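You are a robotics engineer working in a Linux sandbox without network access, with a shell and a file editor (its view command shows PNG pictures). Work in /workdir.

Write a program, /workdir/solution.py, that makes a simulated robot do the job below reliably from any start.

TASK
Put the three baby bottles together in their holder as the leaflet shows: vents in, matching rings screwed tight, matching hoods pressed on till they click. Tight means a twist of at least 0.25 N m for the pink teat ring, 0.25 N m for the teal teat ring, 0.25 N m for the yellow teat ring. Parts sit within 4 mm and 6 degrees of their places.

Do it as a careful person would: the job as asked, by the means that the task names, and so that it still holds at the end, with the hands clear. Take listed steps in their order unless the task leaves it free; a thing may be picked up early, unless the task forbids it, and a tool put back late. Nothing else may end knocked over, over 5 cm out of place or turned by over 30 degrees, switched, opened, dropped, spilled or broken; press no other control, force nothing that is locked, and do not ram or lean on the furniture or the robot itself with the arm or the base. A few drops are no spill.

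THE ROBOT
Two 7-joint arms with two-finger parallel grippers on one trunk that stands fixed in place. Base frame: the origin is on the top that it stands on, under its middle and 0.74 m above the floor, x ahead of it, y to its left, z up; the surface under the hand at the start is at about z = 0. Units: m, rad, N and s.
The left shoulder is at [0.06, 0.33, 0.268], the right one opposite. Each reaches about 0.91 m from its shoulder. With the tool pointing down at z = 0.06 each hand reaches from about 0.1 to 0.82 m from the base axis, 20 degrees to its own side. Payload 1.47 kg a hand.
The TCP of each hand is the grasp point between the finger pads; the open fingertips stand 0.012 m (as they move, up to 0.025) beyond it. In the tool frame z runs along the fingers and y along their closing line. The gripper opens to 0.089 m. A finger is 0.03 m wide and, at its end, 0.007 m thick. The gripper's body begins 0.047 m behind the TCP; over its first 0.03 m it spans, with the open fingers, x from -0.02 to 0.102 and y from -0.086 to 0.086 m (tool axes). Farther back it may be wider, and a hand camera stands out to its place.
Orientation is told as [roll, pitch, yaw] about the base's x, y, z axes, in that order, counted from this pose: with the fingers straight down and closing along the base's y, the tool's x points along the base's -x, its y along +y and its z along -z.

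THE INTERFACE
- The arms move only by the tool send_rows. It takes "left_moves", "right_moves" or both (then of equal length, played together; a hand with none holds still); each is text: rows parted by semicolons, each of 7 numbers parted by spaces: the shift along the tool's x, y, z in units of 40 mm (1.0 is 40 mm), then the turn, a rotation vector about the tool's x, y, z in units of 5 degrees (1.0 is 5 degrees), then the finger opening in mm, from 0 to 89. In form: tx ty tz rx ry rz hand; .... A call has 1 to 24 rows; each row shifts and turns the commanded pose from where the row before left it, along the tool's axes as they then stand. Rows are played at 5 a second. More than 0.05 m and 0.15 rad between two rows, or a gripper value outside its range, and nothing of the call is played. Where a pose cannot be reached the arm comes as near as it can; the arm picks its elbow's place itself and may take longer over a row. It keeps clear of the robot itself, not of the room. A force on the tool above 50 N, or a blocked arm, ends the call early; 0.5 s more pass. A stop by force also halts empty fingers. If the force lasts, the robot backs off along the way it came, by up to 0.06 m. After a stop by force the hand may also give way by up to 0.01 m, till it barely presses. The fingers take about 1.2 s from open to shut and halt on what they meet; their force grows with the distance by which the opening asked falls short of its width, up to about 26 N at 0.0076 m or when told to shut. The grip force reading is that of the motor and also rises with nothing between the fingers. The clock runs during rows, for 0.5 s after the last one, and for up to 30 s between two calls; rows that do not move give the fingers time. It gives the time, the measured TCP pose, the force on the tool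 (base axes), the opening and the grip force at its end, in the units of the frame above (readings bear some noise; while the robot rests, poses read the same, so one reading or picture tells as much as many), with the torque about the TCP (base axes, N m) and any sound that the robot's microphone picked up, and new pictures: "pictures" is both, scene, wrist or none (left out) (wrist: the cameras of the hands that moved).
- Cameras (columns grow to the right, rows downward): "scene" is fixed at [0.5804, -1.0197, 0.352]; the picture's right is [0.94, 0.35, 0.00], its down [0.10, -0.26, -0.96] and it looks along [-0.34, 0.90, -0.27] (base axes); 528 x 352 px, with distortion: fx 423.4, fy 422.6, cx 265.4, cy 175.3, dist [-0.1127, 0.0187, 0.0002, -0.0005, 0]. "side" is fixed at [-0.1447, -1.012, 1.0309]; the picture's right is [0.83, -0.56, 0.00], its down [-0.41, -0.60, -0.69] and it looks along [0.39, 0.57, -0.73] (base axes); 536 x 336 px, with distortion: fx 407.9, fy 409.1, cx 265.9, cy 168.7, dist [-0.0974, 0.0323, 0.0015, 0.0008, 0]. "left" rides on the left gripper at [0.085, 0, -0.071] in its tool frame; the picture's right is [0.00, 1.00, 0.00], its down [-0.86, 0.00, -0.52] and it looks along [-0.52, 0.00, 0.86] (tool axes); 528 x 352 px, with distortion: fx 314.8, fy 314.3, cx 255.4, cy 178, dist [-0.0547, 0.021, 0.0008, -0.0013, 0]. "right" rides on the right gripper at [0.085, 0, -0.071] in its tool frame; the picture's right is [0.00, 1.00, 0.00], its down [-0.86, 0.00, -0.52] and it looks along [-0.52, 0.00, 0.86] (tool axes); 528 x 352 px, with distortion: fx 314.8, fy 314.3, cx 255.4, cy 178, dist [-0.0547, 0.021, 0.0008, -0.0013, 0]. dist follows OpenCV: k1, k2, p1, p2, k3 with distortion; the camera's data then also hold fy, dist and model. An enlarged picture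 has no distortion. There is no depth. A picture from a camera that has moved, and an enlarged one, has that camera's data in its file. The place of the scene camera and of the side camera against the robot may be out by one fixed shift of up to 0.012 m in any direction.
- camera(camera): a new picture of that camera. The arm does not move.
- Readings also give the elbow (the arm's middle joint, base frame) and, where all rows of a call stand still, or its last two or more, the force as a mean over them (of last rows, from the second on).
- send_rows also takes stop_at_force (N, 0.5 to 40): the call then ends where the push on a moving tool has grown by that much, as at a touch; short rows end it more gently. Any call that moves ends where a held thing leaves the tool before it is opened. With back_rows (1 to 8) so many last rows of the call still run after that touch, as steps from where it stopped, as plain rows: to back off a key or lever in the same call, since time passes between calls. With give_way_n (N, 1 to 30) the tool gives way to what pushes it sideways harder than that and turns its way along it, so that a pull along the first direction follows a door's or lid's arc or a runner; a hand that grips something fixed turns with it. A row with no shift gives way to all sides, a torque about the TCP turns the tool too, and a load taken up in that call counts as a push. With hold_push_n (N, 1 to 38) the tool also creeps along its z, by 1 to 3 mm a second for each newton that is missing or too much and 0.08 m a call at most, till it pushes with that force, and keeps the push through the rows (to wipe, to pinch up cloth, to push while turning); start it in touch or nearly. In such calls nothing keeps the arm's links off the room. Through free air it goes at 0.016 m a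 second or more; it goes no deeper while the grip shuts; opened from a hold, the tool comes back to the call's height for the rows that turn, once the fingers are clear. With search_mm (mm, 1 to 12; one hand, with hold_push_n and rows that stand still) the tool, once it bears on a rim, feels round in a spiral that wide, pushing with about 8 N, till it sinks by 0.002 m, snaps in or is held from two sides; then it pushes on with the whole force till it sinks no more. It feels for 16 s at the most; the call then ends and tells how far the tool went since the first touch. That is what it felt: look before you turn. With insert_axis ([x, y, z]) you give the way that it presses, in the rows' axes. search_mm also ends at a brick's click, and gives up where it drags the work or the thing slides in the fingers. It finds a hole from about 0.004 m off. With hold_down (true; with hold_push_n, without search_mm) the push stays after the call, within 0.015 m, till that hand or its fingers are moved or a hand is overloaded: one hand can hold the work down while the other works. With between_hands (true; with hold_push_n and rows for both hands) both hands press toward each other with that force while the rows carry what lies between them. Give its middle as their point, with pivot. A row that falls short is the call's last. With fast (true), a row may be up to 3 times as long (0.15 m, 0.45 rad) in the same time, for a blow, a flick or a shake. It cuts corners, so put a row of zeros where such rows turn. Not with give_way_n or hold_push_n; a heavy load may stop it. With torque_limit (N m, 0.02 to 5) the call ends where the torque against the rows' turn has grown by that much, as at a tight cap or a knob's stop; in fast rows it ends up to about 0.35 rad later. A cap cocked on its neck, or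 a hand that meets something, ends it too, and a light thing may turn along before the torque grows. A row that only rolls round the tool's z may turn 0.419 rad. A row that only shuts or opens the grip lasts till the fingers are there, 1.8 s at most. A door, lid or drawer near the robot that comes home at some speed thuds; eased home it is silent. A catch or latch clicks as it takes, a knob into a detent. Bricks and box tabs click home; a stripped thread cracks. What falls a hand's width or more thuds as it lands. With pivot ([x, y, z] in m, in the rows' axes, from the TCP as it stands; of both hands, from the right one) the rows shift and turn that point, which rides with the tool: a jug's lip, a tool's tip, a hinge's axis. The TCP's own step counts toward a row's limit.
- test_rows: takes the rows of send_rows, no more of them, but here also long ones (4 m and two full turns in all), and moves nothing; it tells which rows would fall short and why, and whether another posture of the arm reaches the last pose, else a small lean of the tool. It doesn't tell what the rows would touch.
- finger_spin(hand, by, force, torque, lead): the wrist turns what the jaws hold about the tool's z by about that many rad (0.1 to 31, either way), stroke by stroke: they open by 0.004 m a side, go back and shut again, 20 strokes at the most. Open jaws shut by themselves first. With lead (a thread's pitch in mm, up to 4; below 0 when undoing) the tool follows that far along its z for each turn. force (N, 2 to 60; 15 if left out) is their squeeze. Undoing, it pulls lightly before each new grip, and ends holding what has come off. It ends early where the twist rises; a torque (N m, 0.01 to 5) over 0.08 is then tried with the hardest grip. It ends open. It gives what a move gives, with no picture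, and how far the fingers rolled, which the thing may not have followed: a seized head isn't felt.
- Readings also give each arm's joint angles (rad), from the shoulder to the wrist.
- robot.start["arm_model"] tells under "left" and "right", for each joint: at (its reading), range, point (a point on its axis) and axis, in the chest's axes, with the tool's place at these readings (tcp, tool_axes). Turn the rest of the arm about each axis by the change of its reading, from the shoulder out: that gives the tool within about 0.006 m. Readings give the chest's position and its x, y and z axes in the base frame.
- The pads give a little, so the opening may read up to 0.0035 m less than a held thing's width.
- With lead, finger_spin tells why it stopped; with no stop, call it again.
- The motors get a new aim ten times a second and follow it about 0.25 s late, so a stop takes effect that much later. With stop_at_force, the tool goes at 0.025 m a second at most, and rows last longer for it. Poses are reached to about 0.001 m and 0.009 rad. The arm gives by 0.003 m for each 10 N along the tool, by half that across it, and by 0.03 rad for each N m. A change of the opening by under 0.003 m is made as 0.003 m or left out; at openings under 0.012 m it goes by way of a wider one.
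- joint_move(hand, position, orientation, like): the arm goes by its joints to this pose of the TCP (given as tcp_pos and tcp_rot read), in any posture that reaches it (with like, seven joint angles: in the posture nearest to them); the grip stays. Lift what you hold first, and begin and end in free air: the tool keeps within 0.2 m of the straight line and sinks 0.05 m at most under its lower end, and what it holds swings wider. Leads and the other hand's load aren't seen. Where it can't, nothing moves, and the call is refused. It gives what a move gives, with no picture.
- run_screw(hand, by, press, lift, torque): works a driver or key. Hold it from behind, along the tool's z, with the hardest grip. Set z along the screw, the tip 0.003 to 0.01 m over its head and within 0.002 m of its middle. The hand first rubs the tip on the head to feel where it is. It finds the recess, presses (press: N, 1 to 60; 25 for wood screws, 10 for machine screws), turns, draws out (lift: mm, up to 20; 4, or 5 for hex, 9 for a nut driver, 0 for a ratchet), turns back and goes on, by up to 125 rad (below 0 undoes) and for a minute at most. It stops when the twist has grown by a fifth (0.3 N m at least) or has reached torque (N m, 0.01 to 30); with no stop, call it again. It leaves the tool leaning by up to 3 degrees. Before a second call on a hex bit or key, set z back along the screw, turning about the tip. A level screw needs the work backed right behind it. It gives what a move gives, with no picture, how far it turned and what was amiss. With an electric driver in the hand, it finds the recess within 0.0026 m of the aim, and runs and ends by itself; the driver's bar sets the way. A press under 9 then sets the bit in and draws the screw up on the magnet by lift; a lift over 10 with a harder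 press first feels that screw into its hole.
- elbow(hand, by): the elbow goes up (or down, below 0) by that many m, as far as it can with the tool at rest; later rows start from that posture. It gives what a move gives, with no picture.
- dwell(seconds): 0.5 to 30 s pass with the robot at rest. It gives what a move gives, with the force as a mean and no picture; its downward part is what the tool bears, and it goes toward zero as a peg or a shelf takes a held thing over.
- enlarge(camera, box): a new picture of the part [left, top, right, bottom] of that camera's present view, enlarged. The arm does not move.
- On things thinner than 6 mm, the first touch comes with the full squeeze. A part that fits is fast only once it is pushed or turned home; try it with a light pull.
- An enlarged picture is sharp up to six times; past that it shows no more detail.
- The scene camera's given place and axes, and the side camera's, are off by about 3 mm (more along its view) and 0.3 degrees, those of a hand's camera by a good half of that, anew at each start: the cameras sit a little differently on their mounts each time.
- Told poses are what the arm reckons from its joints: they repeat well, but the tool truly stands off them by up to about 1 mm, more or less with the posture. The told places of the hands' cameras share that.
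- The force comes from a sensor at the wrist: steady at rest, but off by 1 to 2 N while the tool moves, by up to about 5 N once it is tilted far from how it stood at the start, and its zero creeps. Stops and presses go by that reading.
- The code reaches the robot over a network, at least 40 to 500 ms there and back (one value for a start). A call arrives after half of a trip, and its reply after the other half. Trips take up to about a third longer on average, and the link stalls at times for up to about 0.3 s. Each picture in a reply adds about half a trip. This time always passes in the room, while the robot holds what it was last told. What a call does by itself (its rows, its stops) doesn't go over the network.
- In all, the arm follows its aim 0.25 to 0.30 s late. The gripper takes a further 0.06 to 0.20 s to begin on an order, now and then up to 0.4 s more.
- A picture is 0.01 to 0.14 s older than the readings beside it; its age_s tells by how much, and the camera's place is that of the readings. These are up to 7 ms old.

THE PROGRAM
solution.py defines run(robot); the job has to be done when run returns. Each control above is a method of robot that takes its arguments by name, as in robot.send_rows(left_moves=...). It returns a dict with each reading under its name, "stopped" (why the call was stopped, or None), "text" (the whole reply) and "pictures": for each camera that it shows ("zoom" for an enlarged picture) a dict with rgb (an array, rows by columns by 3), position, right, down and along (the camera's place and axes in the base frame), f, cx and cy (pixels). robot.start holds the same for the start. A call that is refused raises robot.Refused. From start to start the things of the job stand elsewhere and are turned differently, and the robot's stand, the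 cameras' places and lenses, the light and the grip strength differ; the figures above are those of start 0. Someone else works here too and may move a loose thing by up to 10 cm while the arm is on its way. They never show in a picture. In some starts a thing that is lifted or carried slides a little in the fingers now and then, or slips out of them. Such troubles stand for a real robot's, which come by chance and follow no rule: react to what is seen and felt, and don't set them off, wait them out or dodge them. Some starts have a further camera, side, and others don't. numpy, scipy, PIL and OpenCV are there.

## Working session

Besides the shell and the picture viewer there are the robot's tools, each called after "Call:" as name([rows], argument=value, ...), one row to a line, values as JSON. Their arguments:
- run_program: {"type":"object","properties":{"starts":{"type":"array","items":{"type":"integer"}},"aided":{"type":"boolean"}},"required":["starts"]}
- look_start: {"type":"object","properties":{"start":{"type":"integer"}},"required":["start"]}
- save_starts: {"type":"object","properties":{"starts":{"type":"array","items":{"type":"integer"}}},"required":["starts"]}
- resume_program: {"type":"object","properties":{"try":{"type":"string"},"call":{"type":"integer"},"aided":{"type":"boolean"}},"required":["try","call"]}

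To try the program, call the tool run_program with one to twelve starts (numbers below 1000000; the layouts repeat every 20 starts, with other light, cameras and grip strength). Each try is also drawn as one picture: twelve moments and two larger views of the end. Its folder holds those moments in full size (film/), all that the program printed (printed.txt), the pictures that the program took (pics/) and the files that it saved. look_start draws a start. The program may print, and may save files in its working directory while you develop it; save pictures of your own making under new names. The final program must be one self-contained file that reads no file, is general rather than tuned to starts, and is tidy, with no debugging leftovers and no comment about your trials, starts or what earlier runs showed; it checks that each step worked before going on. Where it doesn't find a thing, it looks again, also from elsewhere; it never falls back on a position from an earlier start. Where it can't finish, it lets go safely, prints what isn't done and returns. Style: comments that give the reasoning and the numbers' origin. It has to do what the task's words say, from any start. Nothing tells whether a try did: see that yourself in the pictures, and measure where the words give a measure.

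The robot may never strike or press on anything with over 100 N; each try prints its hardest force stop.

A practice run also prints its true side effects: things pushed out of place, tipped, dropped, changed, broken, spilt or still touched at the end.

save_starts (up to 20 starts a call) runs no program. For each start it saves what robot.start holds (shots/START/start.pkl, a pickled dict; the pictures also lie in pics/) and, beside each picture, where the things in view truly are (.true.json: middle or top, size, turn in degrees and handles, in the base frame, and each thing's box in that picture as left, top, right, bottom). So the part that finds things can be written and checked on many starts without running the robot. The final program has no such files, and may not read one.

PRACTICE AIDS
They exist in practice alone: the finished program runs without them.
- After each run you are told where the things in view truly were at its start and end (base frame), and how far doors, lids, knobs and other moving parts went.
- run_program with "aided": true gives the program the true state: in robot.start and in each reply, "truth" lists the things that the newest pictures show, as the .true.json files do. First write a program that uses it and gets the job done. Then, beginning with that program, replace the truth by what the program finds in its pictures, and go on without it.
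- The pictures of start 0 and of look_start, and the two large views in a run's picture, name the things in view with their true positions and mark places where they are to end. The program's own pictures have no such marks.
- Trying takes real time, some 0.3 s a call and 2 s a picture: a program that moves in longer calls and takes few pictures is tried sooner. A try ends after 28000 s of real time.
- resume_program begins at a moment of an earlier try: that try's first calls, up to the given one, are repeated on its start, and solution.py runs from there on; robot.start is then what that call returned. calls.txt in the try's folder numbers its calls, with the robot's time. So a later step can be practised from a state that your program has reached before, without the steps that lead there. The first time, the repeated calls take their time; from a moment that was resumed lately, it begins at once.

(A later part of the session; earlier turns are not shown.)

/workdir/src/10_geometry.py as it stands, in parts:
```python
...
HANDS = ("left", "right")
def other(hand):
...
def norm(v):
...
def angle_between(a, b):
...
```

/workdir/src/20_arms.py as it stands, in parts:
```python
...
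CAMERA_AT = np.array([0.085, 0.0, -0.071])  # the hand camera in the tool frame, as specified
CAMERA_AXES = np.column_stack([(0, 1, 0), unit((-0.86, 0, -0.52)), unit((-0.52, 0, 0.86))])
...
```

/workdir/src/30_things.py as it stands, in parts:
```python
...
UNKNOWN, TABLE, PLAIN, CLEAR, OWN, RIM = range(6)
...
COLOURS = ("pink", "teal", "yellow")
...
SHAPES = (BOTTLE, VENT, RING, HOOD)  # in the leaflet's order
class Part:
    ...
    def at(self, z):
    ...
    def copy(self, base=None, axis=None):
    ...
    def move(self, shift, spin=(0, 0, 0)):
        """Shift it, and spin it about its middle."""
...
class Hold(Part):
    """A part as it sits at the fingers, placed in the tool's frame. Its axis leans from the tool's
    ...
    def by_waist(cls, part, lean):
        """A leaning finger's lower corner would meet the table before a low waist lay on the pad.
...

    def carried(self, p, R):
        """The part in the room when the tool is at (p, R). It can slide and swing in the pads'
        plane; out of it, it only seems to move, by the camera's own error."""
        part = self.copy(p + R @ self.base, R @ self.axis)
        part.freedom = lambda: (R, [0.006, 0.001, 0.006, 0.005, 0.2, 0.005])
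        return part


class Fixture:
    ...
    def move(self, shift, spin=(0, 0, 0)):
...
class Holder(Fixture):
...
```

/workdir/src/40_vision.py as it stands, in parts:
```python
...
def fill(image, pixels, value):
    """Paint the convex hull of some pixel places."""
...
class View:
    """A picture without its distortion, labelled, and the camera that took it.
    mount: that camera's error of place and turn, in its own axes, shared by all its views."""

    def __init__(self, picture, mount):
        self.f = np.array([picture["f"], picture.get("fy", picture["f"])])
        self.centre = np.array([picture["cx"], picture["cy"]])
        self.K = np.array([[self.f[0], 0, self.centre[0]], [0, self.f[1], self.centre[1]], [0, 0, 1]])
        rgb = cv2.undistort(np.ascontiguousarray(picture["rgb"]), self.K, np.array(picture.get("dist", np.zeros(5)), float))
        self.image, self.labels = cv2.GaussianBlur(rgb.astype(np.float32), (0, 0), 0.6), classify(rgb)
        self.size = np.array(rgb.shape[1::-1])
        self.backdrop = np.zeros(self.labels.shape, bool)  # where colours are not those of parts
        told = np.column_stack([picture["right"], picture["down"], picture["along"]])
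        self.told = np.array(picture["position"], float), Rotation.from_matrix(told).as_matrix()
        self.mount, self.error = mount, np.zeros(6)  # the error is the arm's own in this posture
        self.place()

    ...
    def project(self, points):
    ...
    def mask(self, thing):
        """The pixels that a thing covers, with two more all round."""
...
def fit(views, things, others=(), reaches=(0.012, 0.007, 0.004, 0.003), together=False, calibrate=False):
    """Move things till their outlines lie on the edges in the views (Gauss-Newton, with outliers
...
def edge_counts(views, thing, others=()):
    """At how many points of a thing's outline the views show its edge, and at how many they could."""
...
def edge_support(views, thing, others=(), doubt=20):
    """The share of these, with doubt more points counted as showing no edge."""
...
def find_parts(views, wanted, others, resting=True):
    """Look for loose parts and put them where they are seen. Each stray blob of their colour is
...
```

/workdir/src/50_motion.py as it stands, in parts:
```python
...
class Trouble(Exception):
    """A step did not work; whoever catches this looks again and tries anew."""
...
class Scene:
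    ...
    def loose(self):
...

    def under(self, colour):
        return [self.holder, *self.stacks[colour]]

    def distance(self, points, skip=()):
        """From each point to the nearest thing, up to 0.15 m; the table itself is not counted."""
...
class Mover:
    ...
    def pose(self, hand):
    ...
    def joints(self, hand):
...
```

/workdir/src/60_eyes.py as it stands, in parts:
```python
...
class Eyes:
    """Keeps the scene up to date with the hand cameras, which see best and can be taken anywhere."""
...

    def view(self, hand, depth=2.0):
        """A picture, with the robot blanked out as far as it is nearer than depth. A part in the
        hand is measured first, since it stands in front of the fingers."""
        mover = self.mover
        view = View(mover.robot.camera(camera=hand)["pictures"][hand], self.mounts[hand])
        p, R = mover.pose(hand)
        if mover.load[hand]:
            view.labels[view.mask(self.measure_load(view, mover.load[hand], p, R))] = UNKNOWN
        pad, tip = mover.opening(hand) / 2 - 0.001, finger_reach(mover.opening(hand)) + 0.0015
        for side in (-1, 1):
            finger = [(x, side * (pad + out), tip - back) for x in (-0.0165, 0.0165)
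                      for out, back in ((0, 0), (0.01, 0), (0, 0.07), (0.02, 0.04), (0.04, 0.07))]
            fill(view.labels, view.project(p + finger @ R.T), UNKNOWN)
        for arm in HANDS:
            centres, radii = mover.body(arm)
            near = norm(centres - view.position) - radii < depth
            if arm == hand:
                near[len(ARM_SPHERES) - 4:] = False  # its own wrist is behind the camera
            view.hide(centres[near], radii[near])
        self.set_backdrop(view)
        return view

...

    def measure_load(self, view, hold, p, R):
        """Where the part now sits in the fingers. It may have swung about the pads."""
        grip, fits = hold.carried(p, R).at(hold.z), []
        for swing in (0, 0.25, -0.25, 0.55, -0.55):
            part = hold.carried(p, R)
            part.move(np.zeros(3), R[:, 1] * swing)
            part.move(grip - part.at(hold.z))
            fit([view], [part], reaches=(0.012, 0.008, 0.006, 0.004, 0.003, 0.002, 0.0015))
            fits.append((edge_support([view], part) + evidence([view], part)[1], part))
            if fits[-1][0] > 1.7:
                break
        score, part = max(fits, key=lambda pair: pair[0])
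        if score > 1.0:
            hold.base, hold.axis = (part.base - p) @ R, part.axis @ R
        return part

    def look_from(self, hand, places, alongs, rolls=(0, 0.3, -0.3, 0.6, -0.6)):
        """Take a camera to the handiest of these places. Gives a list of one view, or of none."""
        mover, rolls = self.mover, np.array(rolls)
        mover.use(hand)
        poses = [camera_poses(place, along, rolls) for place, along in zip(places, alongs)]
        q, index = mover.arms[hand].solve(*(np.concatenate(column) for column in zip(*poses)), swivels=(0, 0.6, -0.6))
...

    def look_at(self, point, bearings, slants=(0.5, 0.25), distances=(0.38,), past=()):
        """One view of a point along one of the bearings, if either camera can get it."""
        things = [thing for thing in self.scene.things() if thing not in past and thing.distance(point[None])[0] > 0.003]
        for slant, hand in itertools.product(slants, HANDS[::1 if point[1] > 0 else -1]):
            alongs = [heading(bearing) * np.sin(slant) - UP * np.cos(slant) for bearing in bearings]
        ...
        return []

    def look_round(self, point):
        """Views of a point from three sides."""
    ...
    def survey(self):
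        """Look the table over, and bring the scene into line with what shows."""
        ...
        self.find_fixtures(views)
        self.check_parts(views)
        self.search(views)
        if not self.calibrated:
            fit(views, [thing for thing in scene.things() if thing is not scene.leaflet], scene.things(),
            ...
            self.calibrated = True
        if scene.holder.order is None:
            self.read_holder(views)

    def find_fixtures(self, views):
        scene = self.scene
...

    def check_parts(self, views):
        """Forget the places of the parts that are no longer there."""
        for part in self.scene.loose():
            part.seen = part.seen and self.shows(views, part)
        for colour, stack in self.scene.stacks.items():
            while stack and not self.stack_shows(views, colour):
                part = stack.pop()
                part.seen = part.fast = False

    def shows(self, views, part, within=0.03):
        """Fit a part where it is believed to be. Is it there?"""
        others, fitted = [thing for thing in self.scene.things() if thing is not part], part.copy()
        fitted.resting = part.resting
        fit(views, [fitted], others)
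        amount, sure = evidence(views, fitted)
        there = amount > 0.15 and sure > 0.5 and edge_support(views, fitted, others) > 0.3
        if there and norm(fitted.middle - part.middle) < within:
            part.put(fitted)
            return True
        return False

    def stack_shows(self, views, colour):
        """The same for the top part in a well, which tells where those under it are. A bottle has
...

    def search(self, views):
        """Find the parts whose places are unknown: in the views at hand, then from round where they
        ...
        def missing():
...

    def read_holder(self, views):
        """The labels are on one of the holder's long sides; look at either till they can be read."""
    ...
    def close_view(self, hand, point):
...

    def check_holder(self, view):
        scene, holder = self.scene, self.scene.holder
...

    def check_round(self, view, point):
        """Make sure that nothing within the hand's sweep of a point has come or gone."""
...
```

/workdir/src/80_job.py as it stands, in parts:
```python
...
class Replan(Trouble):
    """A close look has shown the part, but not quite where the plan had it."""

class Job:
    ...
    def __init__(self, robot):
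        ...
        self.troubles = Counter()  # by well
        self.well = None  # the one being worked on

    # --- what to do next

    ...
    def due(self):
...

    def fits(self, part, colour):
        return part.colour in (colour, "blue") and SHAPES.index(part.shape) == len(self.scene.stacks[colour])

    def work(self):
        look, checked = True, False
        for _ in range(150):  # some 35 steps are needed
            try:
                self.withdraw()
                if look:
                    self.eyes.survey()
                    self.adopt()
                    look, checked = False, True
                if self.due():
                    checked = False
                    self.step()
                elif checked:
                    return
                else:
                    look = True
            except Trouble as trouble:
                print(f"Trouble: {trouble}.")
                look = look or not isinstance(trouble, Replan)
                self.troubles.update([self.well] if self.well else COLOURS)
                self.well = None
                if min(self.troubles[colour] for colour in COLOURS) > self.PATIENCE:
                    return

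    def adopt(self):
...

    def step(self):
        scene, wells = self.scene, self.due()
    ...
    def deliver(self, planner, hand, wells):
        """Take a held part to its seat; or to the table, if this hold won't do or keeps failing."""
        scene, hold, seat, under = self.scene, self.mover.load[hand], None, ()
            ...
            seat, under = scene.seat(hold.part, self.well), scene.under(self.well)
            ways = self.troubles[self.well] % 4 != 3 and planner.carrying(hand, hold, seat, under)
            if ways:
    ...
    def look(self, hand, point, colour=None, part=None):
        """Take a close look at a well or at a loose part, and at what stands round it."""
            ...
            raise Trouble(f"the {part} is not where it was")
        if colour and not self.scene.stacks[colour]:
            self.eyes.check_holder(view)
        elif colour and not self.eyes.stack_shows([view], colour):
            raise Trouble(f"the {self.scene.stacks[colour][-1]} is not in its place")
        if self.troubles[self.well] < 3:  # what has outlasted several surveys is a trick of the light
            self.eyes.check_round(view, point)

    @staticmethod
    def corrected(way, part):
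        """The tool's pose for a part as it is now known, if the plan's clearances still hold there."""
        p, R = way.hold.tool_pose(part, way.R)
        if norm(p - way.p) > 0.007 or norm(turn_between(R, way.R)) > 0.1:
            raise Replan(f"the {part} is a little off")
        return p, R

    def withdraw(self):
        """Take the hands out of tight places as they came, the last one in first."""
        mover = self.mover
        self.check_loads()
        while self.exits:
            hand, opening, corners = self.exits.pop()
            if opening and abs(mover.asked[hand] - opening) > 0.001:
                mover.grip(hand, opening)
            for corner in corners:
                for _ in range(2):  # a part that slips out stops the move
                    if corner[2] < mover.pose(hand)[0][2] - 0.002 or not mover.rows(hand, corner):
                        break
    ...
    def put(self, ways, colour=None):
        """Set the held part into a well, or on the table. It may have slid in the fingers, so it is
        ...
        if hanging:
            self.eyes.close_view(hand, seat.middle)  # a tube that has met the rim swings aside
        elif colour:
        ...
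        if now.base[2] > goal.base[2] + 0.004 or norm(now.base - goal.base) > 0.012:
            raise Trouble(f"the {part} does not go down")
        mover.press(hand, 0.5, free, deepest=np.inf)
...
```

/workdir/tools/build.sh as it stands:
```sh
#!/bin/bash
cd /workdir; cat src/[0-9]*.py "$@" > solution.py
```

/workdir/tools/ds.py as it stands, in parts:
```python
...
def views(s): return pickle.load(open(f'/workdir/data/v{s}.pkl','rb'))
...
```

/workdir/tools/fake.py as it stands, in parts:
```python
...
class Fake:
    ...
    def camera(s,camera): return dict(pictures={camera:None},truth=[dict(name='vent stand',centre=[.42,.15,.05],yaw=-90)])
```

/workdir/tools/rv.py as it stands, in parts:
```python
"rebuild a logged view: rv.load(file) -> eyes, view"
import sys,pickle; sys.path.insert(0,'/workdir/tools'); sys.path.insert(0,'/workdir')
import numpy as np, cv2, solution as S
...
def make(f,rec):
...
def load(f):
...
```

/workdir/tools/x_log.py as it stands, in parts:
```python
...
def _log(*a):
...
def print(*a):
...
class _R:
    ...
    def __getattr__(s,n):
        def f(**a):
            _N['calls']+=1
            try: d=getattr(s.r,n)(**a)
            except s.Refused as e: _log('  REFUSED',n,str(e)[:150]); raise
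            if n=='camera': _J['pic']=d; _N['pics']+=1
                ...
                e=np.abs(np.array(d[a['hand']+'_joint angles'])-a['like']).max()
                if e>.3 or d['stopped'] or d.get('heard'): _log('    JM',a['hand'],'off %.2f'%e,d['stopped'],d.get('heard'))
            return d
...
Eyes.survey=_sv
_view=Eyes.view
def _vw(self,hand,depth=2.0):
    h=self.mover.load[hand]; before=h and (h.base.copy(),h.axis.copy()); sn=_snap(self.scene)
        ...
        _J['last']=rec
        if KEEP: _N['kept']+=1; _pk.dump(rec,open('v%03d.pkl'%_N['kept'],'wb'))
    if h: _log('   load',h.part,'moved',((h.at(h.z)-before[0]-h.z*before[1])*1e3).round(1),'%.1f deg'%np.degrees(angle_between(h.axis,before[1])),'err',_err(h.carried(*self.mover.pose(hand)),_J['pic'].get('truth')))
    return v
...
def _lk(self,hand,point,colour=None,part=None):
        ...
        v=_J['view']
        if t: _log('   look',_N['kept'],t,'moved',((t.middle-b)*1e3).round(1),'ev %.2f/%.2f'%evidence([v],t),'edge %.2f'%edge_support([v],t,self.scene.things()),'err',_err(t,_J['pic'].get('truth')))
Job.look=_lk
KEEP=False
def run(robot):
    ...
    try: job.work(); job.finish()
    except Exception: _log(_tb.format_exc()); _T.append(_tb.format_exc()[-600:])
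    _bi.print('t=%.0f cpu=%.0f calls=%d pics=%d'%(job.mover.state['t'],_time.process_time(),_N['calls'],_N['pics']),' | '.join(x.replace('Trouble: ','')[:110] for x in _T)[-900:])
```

```bash
cd /workdir; python3 - <<'E'
f='src/40_vision.py'; s=open(f).read()
s=s.replace('''    """A picture without its distortion, labelled, and the camera that took it.
    mount: that camera's error of place and turn, in its own axes, shared by all its views."""

    def __init__(self, picture, mount):''','''    """A picture without its distortion, labelled, and the hand camera that took it. The camera's
    place is reckoned from the tool's pose (p, R), so that seeing and reaching share their errors.
    mount: that camera's error of place and turn, in its own axes, shared by all its views."""

    def __init__(self, picture, p, R, mount):''')
s=s.replace('''        told = np.column_stack([picture["right"], picture["down"], picture["along"]])
        self.told = np.array(picture["position"], float), Rotation.from_matrix(told).as_matrix()
''','''        self.told = p + R @ CAMERA_AT, R @ CAMERA_AXES
''')
open(f,'w').write(s)

f='src/30_things.py'; s=open(f).read()
s=s.replace('''    def carried(self, p, R):
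        """The part in the room when the tool is at (p, R). It can slide and swing in the pads'
        plane; out of it, it only seems to move, by the camera's own error."""
        part = self.copy(p + R @ self.base, R @ self.axis)
        part.freedom = lambda: (R, [0.006, 0.001, 0.006, 0.005, 0.2, 0.005])
''','''    def carried(self, p, R, slide=0.006):
        """The part in the room when the tool is at (p, R). It can slide and swing in the pads'
        plane; out of it, it only seems to move, by the camera's own error."""
        part = self.copy(p + R @ self.base, R @ self.axis)
        part.freedom = lambda: (R, [slide, 0.0005, slide, 0.005, slide / 0.03, 0.005])
''')
open(f,'w').write(s)

f='src/60_eyes.py'; s=open(f).read()
a=s.index("    def view(self, hand"); b=s.index("        pad, tip = mover.opening")
s=s[:a]+'''    def view(self, hand, depth=2.0):
        """A picture, with the robot blanked out as far as it is nearer than depth. A part in the
        hand is measured, and then blanked out too."""
        mover, (p, R) = self.mover, self.mover.pose(hand)
        view = View(mover.robot.camera(camera=hand)["pictures"][hand], p, R, self.mounts[hand])
'''+s[b:]
s=s.replace('''            fill(view.labels, view.project(p + finger @ R.T), UNKNOWN)
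''','''            fill(view.labels, view.project(p + finger @ R.T), UNKNOWN)
        if mover.load[hand]:
            view.labels[view.mask(self.measure_load(view, mover.load[hand], p, R))] = UNKNOWN
''')
a=s.index("    def measure_load"); b=s.index("    def look_from")
s=s[:a]+'''    @staticmethod
    def measure_load(view, hold, p, R):
        """Where the part now sits in the fingers. Mostly it has stayed put; only if its outline is
        not there is it sought further off, and swung about the pads."""
        best = hold.carried(p, R, slide=0.001)
        grip = best.at(hold.z)
        fit([view], [best], reaches=(0.003, 0.002, 0.0015))
        most = edge_support([view], best) + 0.15
        for swing in (0, 0.25, -0.25, 0.55, -0.55) if most < 0.8 else ():
            part = hold.carried(p, R)
            part.move(np.zeros(3), R[:, 1] * swing)
            part.move(grip - part.at(hold.z))
            fit([view], [part], reaches=(0.012, 0.008, 0.006, 0.004, 0.003, 0.002, 0.0015))
            if edge_support([view], part) > most:
                best, most = part, edge_support([view], part)
        hold.base, hold.axis = (best.base - p) @ R, best.axis @ R
        return best

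'''+s[b:]
s=s.replace('''    def look_at(self, point, bearings, slants=(0.5, 0.25), distances=(0.38,), past=()):
        """One view of a point along one of the bearings, if either camera can get it."""
        things = [thing for thing in self.scene.things() if thing not in past and thing.distance(point[None])[0] > 0.003]
        for slant, hand in itertools.product(slants, HANDS[::1 if point[1] > 0 else -1]):''','''    def look_at(self, point, bearings, slants=(0.5, 0.25), distances=(0.38,)):
        """One view of a point along one of the bearings, if either camera can get it."""
        things = [thing for thing in self.scene.things() if thing.distance(point[None])[0] > 0.003]
        for slant, hand in itertools.product(slants, HANDS[::1 if point[1] > 0 else -1]):''')
a=s.index("    def check_parts"); b=s.index("    def shows(self")
s=s[:a]+'''    def check_parts(self, views):
        """Forget the places of the parts that are no longer there."""
        for part in self.scene.loose():
            part.seen = part.seen and self.shows(views, part)
        for stack in self.scene.stacks.values():
            while stack and self.stack_shows(views, stack) is False:
                part = stack.pop()
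                part.seen = part.fast = False

    def find_in_wells(self, views):
        """A missing part may be in its seat, where little of it shows."""
        scene = self.scene
        for part, colour in itertools.product(scene.loose(), COLOURS):
            if not part.seen and scene.fits(part, colour):
                seat = scene.seat(part, colour)
                if self.stack_shows(views, scene.stacks[colour] + [seat], least=0.5):
                    part.put(seat)
                    scene.stacks[colour].append(part)

'''+s[b:]
a=s.index("    def stack_shows"); b=s.index("    def search")
s=s[:a]+'''    def stack_shows(self, views, stack, least=0.3):
        """The same for the parts in a well, which has 2 mm of play. The one on top has to show its
        outline; None if too little of that is in sight to tell."""
        others, fitted = [thing for thing in self.scene.things() if thing not in stack], [part.copy() for part in stack]
        fit(views, fitted, others, reaches=(0.007, 0.004, 0.003, 0.002), together=True)
        counts = [edge_counts(views, part, others + fitted) for part in fitted]
        near, looked = counts[-1] if counts[-1][1] >= 20 else np.sum(counts, 0)
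        if looked < 20:
            return None
        if near < least * looked or norm(fitted[0].base - stack[0].base) > 0.006:
            return False
        for part in stack:
            part.base[:2] = fitted[0].base[:2]
        return counts[-1][1] >= 20 or None

'''+s[b:]
s=s.replace('''        self.check_parts(views)
        self.search(views)
''','''        self.check_parts(views)
        find_parts(views, self.missing(), scene.things())
''')
s=s.replace('''        if scene.holder.order is None:
            self.read_holder(views)
''','''        if scene.holder.order is None:
            self.read_holder(views)
        self.search(views)
''')
a=s.index("    def search"); b=s.index("    def read_holder")
s=s[:a]+'''    def missing(self):
        held = [hold.part for hold in self.mover.load.values() if hold]
        return [part for part in self.scene.parts if not part.seen and part not in held]

    def search(self, views):
        """Find the parts whose places are unknown: in the views at hand, then from round where they
        were last, then in the nooks that those views show badly."""
        last = [part.middle * [1, 1, 0] for part in self.missing() if part.base.any()]
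        nooks = [np.array([x, side * y, 0.0]) for side in (1, -1) for x, y in self.NOOKS]
        for spots in ([], last, nooks):
            if self.missing():
                for spot in spots:
                    views += self.look_round(spot) if spots is last else self.look_at(spot, np.arange(8) * np.pi / 4)
                self.find_in_wells(views)
                find_parts(views, self.missing(), self.scene.things())
                find_parts(views, self.missing(), self.scene.things(), resting=False)

'''+s[b:]
a=s.index("    def check_holder"); b=s.index("    def check_round")
s=s[:a]+'''    def well_shows(self, view, colour):
        """Is a well, with what is in it, where it is believed to be? None if that can't be told."""
        scene, holder = self.scene, self.scene.holder
        if scene.stacks[colour]:
            return self.stack_shows([view], scene.stacks[colour])
        fitted, others = Holder(holder.base, holder.yaw), [thing for thing in scene.things() if thing is not holder]
        fit([view], [fitted], others, reaches=(0.007, 0.004, 0.003))
        near, looked = edge_counts([view], fitted, others)
        if looked < 30:
            return None
        if near < 0.4 * looked or norm(fitted.base - holder.base) > 0.008:
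            return False
        holder.base, holder.yaw = fitted.base, fitted.yaw
        return True

'''+s[b:]
open(f,'w').write(s)

f='src/50_motion.py'; s=open(f).read()
s=s.replace('''    def under(self, colour):''','''    def fits(self, part, colour):
        """Does a part come next in a well?"""
        return part.colour in (colour, "blue") and SHAPES.index(part.shape) == len(self.stacks[colour])

    def under(self, colour):''')
open(f,'w').write(s)
E
grep -n "adopt\|fits" src/80_job.py
```

```text
36:    def fits(self, part, colour):
46:                    self.adopt()
63:    def adopt(self):
67:            if part.seen and self.fits(part, colour) and norm(part.middle - seat.middle) < 0.004 and part.tilt < np.radians(6):
83:        tasks = [(part, colour) for part in scene.loose() for colour in wells if part.seen and self.fits(part, colour)]
95:        for self.well in (colour for colour in wells if self.fits(hold.part, colour)):
331:        for newtons in range(12, 39, 4):  # push fits take up to 30 N
```

```bash
cd /workdir; python3 - <<'E'
f='src/60_eyes.py'; s=open(f).read()
s=s.replace('''        if scene.stacks[colour]:
            return self.stack_shows([view], scene.stacks[colour])
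''','''        shown = self.stack_shows([view], scene.stacks[colour]) if scene.stacks[colour] else None
        if shown is not None:
            return shown
''')
s=s.replace('''        """Is a well, with what is in it, where it is believed to be? None if that can't be told."""''','''        """Is a well's stack where it is believed to be, or else the holder? None if neither is in sight."""''')
open(f,'w').write(s)
f='src/80_job.py'; s=open(f).read()
a=s.index("    def fits(self"); b=s.index("    def step(self)")
s=s[:a]+'''    def work(self):
        checked = False
        for _ in range(150):  # some 35 steps are needed
            try:
                self.withdraw()
                if self.doubt and not any(self.mover.load.values()):
                    self.eyes.survey()
                    self.doubt, checked = False, True
                if self.due():
                    checked = False
                    self.step()
                elif checked or any(self.mover.load.values()):
                    return
                else:
                    self.doubt = True  # a last look over it all
            except Trouble as trouble:
                print(f"Trouble: {trouble}.")
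                self.doubt = self.doubt or not isinstance(trouble, Replan)
                self.troubles.update([self.well] if self.well else COLOURS)
                self.well = None
                if min(self.troubles[colour] for colour in COLOURS) > self.PATIENCE:
                    return

'''+s[b:]
s=s.replace("self.fits(","scene.fits(")
s=s.replace("        self.well = None  # the one being worked on\n","        self.well = None  # the one being worked on\n        self.doubt = True  # does the table have to be surveyed?\n")
s=s.replace('''        """Take a held part to its seat; or to the table, if this hold won't do or keeps failing."""''','''        """Take a held part to its seat; or to the table, if this hold won't do or keeps failing, or
        if the hand is needed for a survey."""''')
s=s.replace("ways = self.troubles[self.well] % 4 != 3 and planner","ways = not self.doubt and self.troubles[self.well] % 4 != 3 and planner")
s=s.replace('''        if colour and not self.scene.stacks[colour]:
            self.eyes.check_holder(view)
        elif colour and not self.eyes.stack_shows([view], colour):
            raise Trouble(f"the {self.scene.stacks[colour][-1]} is not in its place")
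''','''        if colour and self.eyes.well_shows(view, colour) is False:
            raise Trouble(f"the {self.scene.under(colour)[-1]} is not in its place")
''')
s=s.replace("            self.eyes.close_view(hand, seat.middle)  # a tube","            self.look(hand, seat.middle, colour)  # a tube")
s=s.replace('raise Trouble(f"the {part} does not go down")','raise Replan(f"the {part} does not go down")')
s=s.replace('''    """A close look has shown the part, but not quite where the plan had it."""''','''    """Things are about where they were, but not quite as the plan had them; no survey is needed."""''')
s=s.replace('''        self.withdraw()
        self.eyes.survey()
        self.troubles.update([self.well])
''','''        self.doubt = True  # it may have rolled
        self.troubles.update([self.well])
''')
open(f,'w').write(s)
f='tools/x_log.py'; s=open(f).read()
s=s.replace("            _N['calls']+=1\n","            _N['calls']+=1; q0=n=='joint_move' and _J['job'].mover.joints(a['hand'])\n            if _J['job'].mover.state['t']>TMAX or _N['tr']>TRMAX: raise RuntimeError('dev limit')\n")
s=s.replace("_log('  REFUSED',n,str(e)[:150])","_log('  REFUSED',n,str(e)[:150],a.get('hand'),np.round(q0,2),np.round(a.get('like',0),2),'other',_J['job'].mover.joints(other(a.get('hand'))).round(2))")
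s=s.replace("'off %.2f'%e,d['stopped'],d.get('heard'))","'off %.2f'%e,d['stopped'],d.get('heard'),q0.round(2),np.round(a['like'],2),np.round(d[a['hand']+'_joint angles'],2),'other',_J['job'].mover.joints(other(a['hand'])).round(2))")
s=s.replace("KEEP=False","KEEP=False; TMAX=1500; TRMAX=12")
s=s.replace("_T.append(_tb.format_exc()[-600:])","_T.append(_tb.format_exc()[-100:])")
s=s.replace("'edge %.2f'%edge_support([v],t,self.scene.things())","'edge %d/%d'%edge_counts([v],t,self.scene.things())")
s=s.replace("'%.1f deg'%np.degrees(angle_between(h.axis,before[1])),","'%.1f deg'%np.degrees(angle_between(h.axis,before[1])),'sup %.2f'%_J['sup'],")
s=s.replace("_view=Eyes.view\n","_ml=Eyes.measure_load\ndef _m(v,h,p,R):\n    b=_ml(v,h,p,R); _J['sup']=edge_support([v],b); return b\nEyes.measure_load=staticmethod(_m)\n_view=Eyes.view\n")
open(f,'w').write(s)
E
tools/build.sh; cat > /tmp/f.py <<'E'
import sys; sys.path.insert(0,'/workdir/tools')
from rv import *
d='runs/023_start0/'
recs=[pickle.load(open(d+'v%03d.pkl'%n,'rb')) for n in(3,4,8,9,13,14,18)]+pickle.load(open(d+'sv06.pkl','rb'))['views']
for r in recs:
    e=make(d,r)
    if r['load'][0]>2: h=Hold.by_waist(e.scene.parts[3],np.radians(72)); r['load']=r['load'][:4]+(h.base,h.axis)
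    ml=Eyes.measure_load
    def m(v,h,p,R):
        b=ml(v,h,p,R); print('sup %.2f'%edge_support([v],b),end=' '); return b
    e.measure_load=m; v=view(e,r); p,R=e.mover.pose(r['hand']); c=e.mover.load[r['hand']].carried(p,R)
    t=min((t for t in r['reply']['truth']),key=lambda t:norm(c.middle-t['centre']))
    print(c,((c.middle-t['centre'])*1e3).round(1),np.degrees(c.tilt).round(1),t['tilt'],[e.well_shows(v,k) for k in COLOURS])
E
python3 /tmp/f.py
```

```text
sup 0.86 pink bottle [-0.7  0.3  0.4] 0.5 0 [True, True, True]
sup 0.86 pink bottle [-0.7  0.5  1.2] 1.2 1 [True, True, True]
sup 0.87 teal bottle [-0.   0.1  0.3] 0.5 0 [True, True, True]
sup 0.86 teal bottle [-0.2  0.1  0.2] 1.9 2 [True, True, True]
sup 0.81 yellow bottle [-0.6  1.1 -0.1] 0.6 0 [True, True, True]
sup 0.84 yellow bottle [-0.1  1.  -0.4] 0.5 0 [True, True, True]
sup 0.66 blue vent [ 0.2 -1.3 -2. ] 0.7 1 [True, True, True]
sup 0.64 blue vent [ 1.2 -0.2 -2.5] 60.9 62 [None, None, None]
sup 0.85 blue vent [-1.6 -0.  -1.7] 69.4 70 [None, None, None]
sup 0.80 blue vent [-0.2 -1.2 -1.8] 56.4 57 [None, None, None]
```

```bash
cd /workdir; df -h . | tail -1; du -sh runs/023_start0; echo "KEEP=True; TMAX=1100; TRMAX=6" > /tmp/keep.py; tools/build.sh tools/x_log.py /tmp/keep.py; python3 -c "import solution"; rm -f log.txt
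```

```text
/dev/vda        252G  2.3G   79G   3% /
112M	runs/023_start0
```

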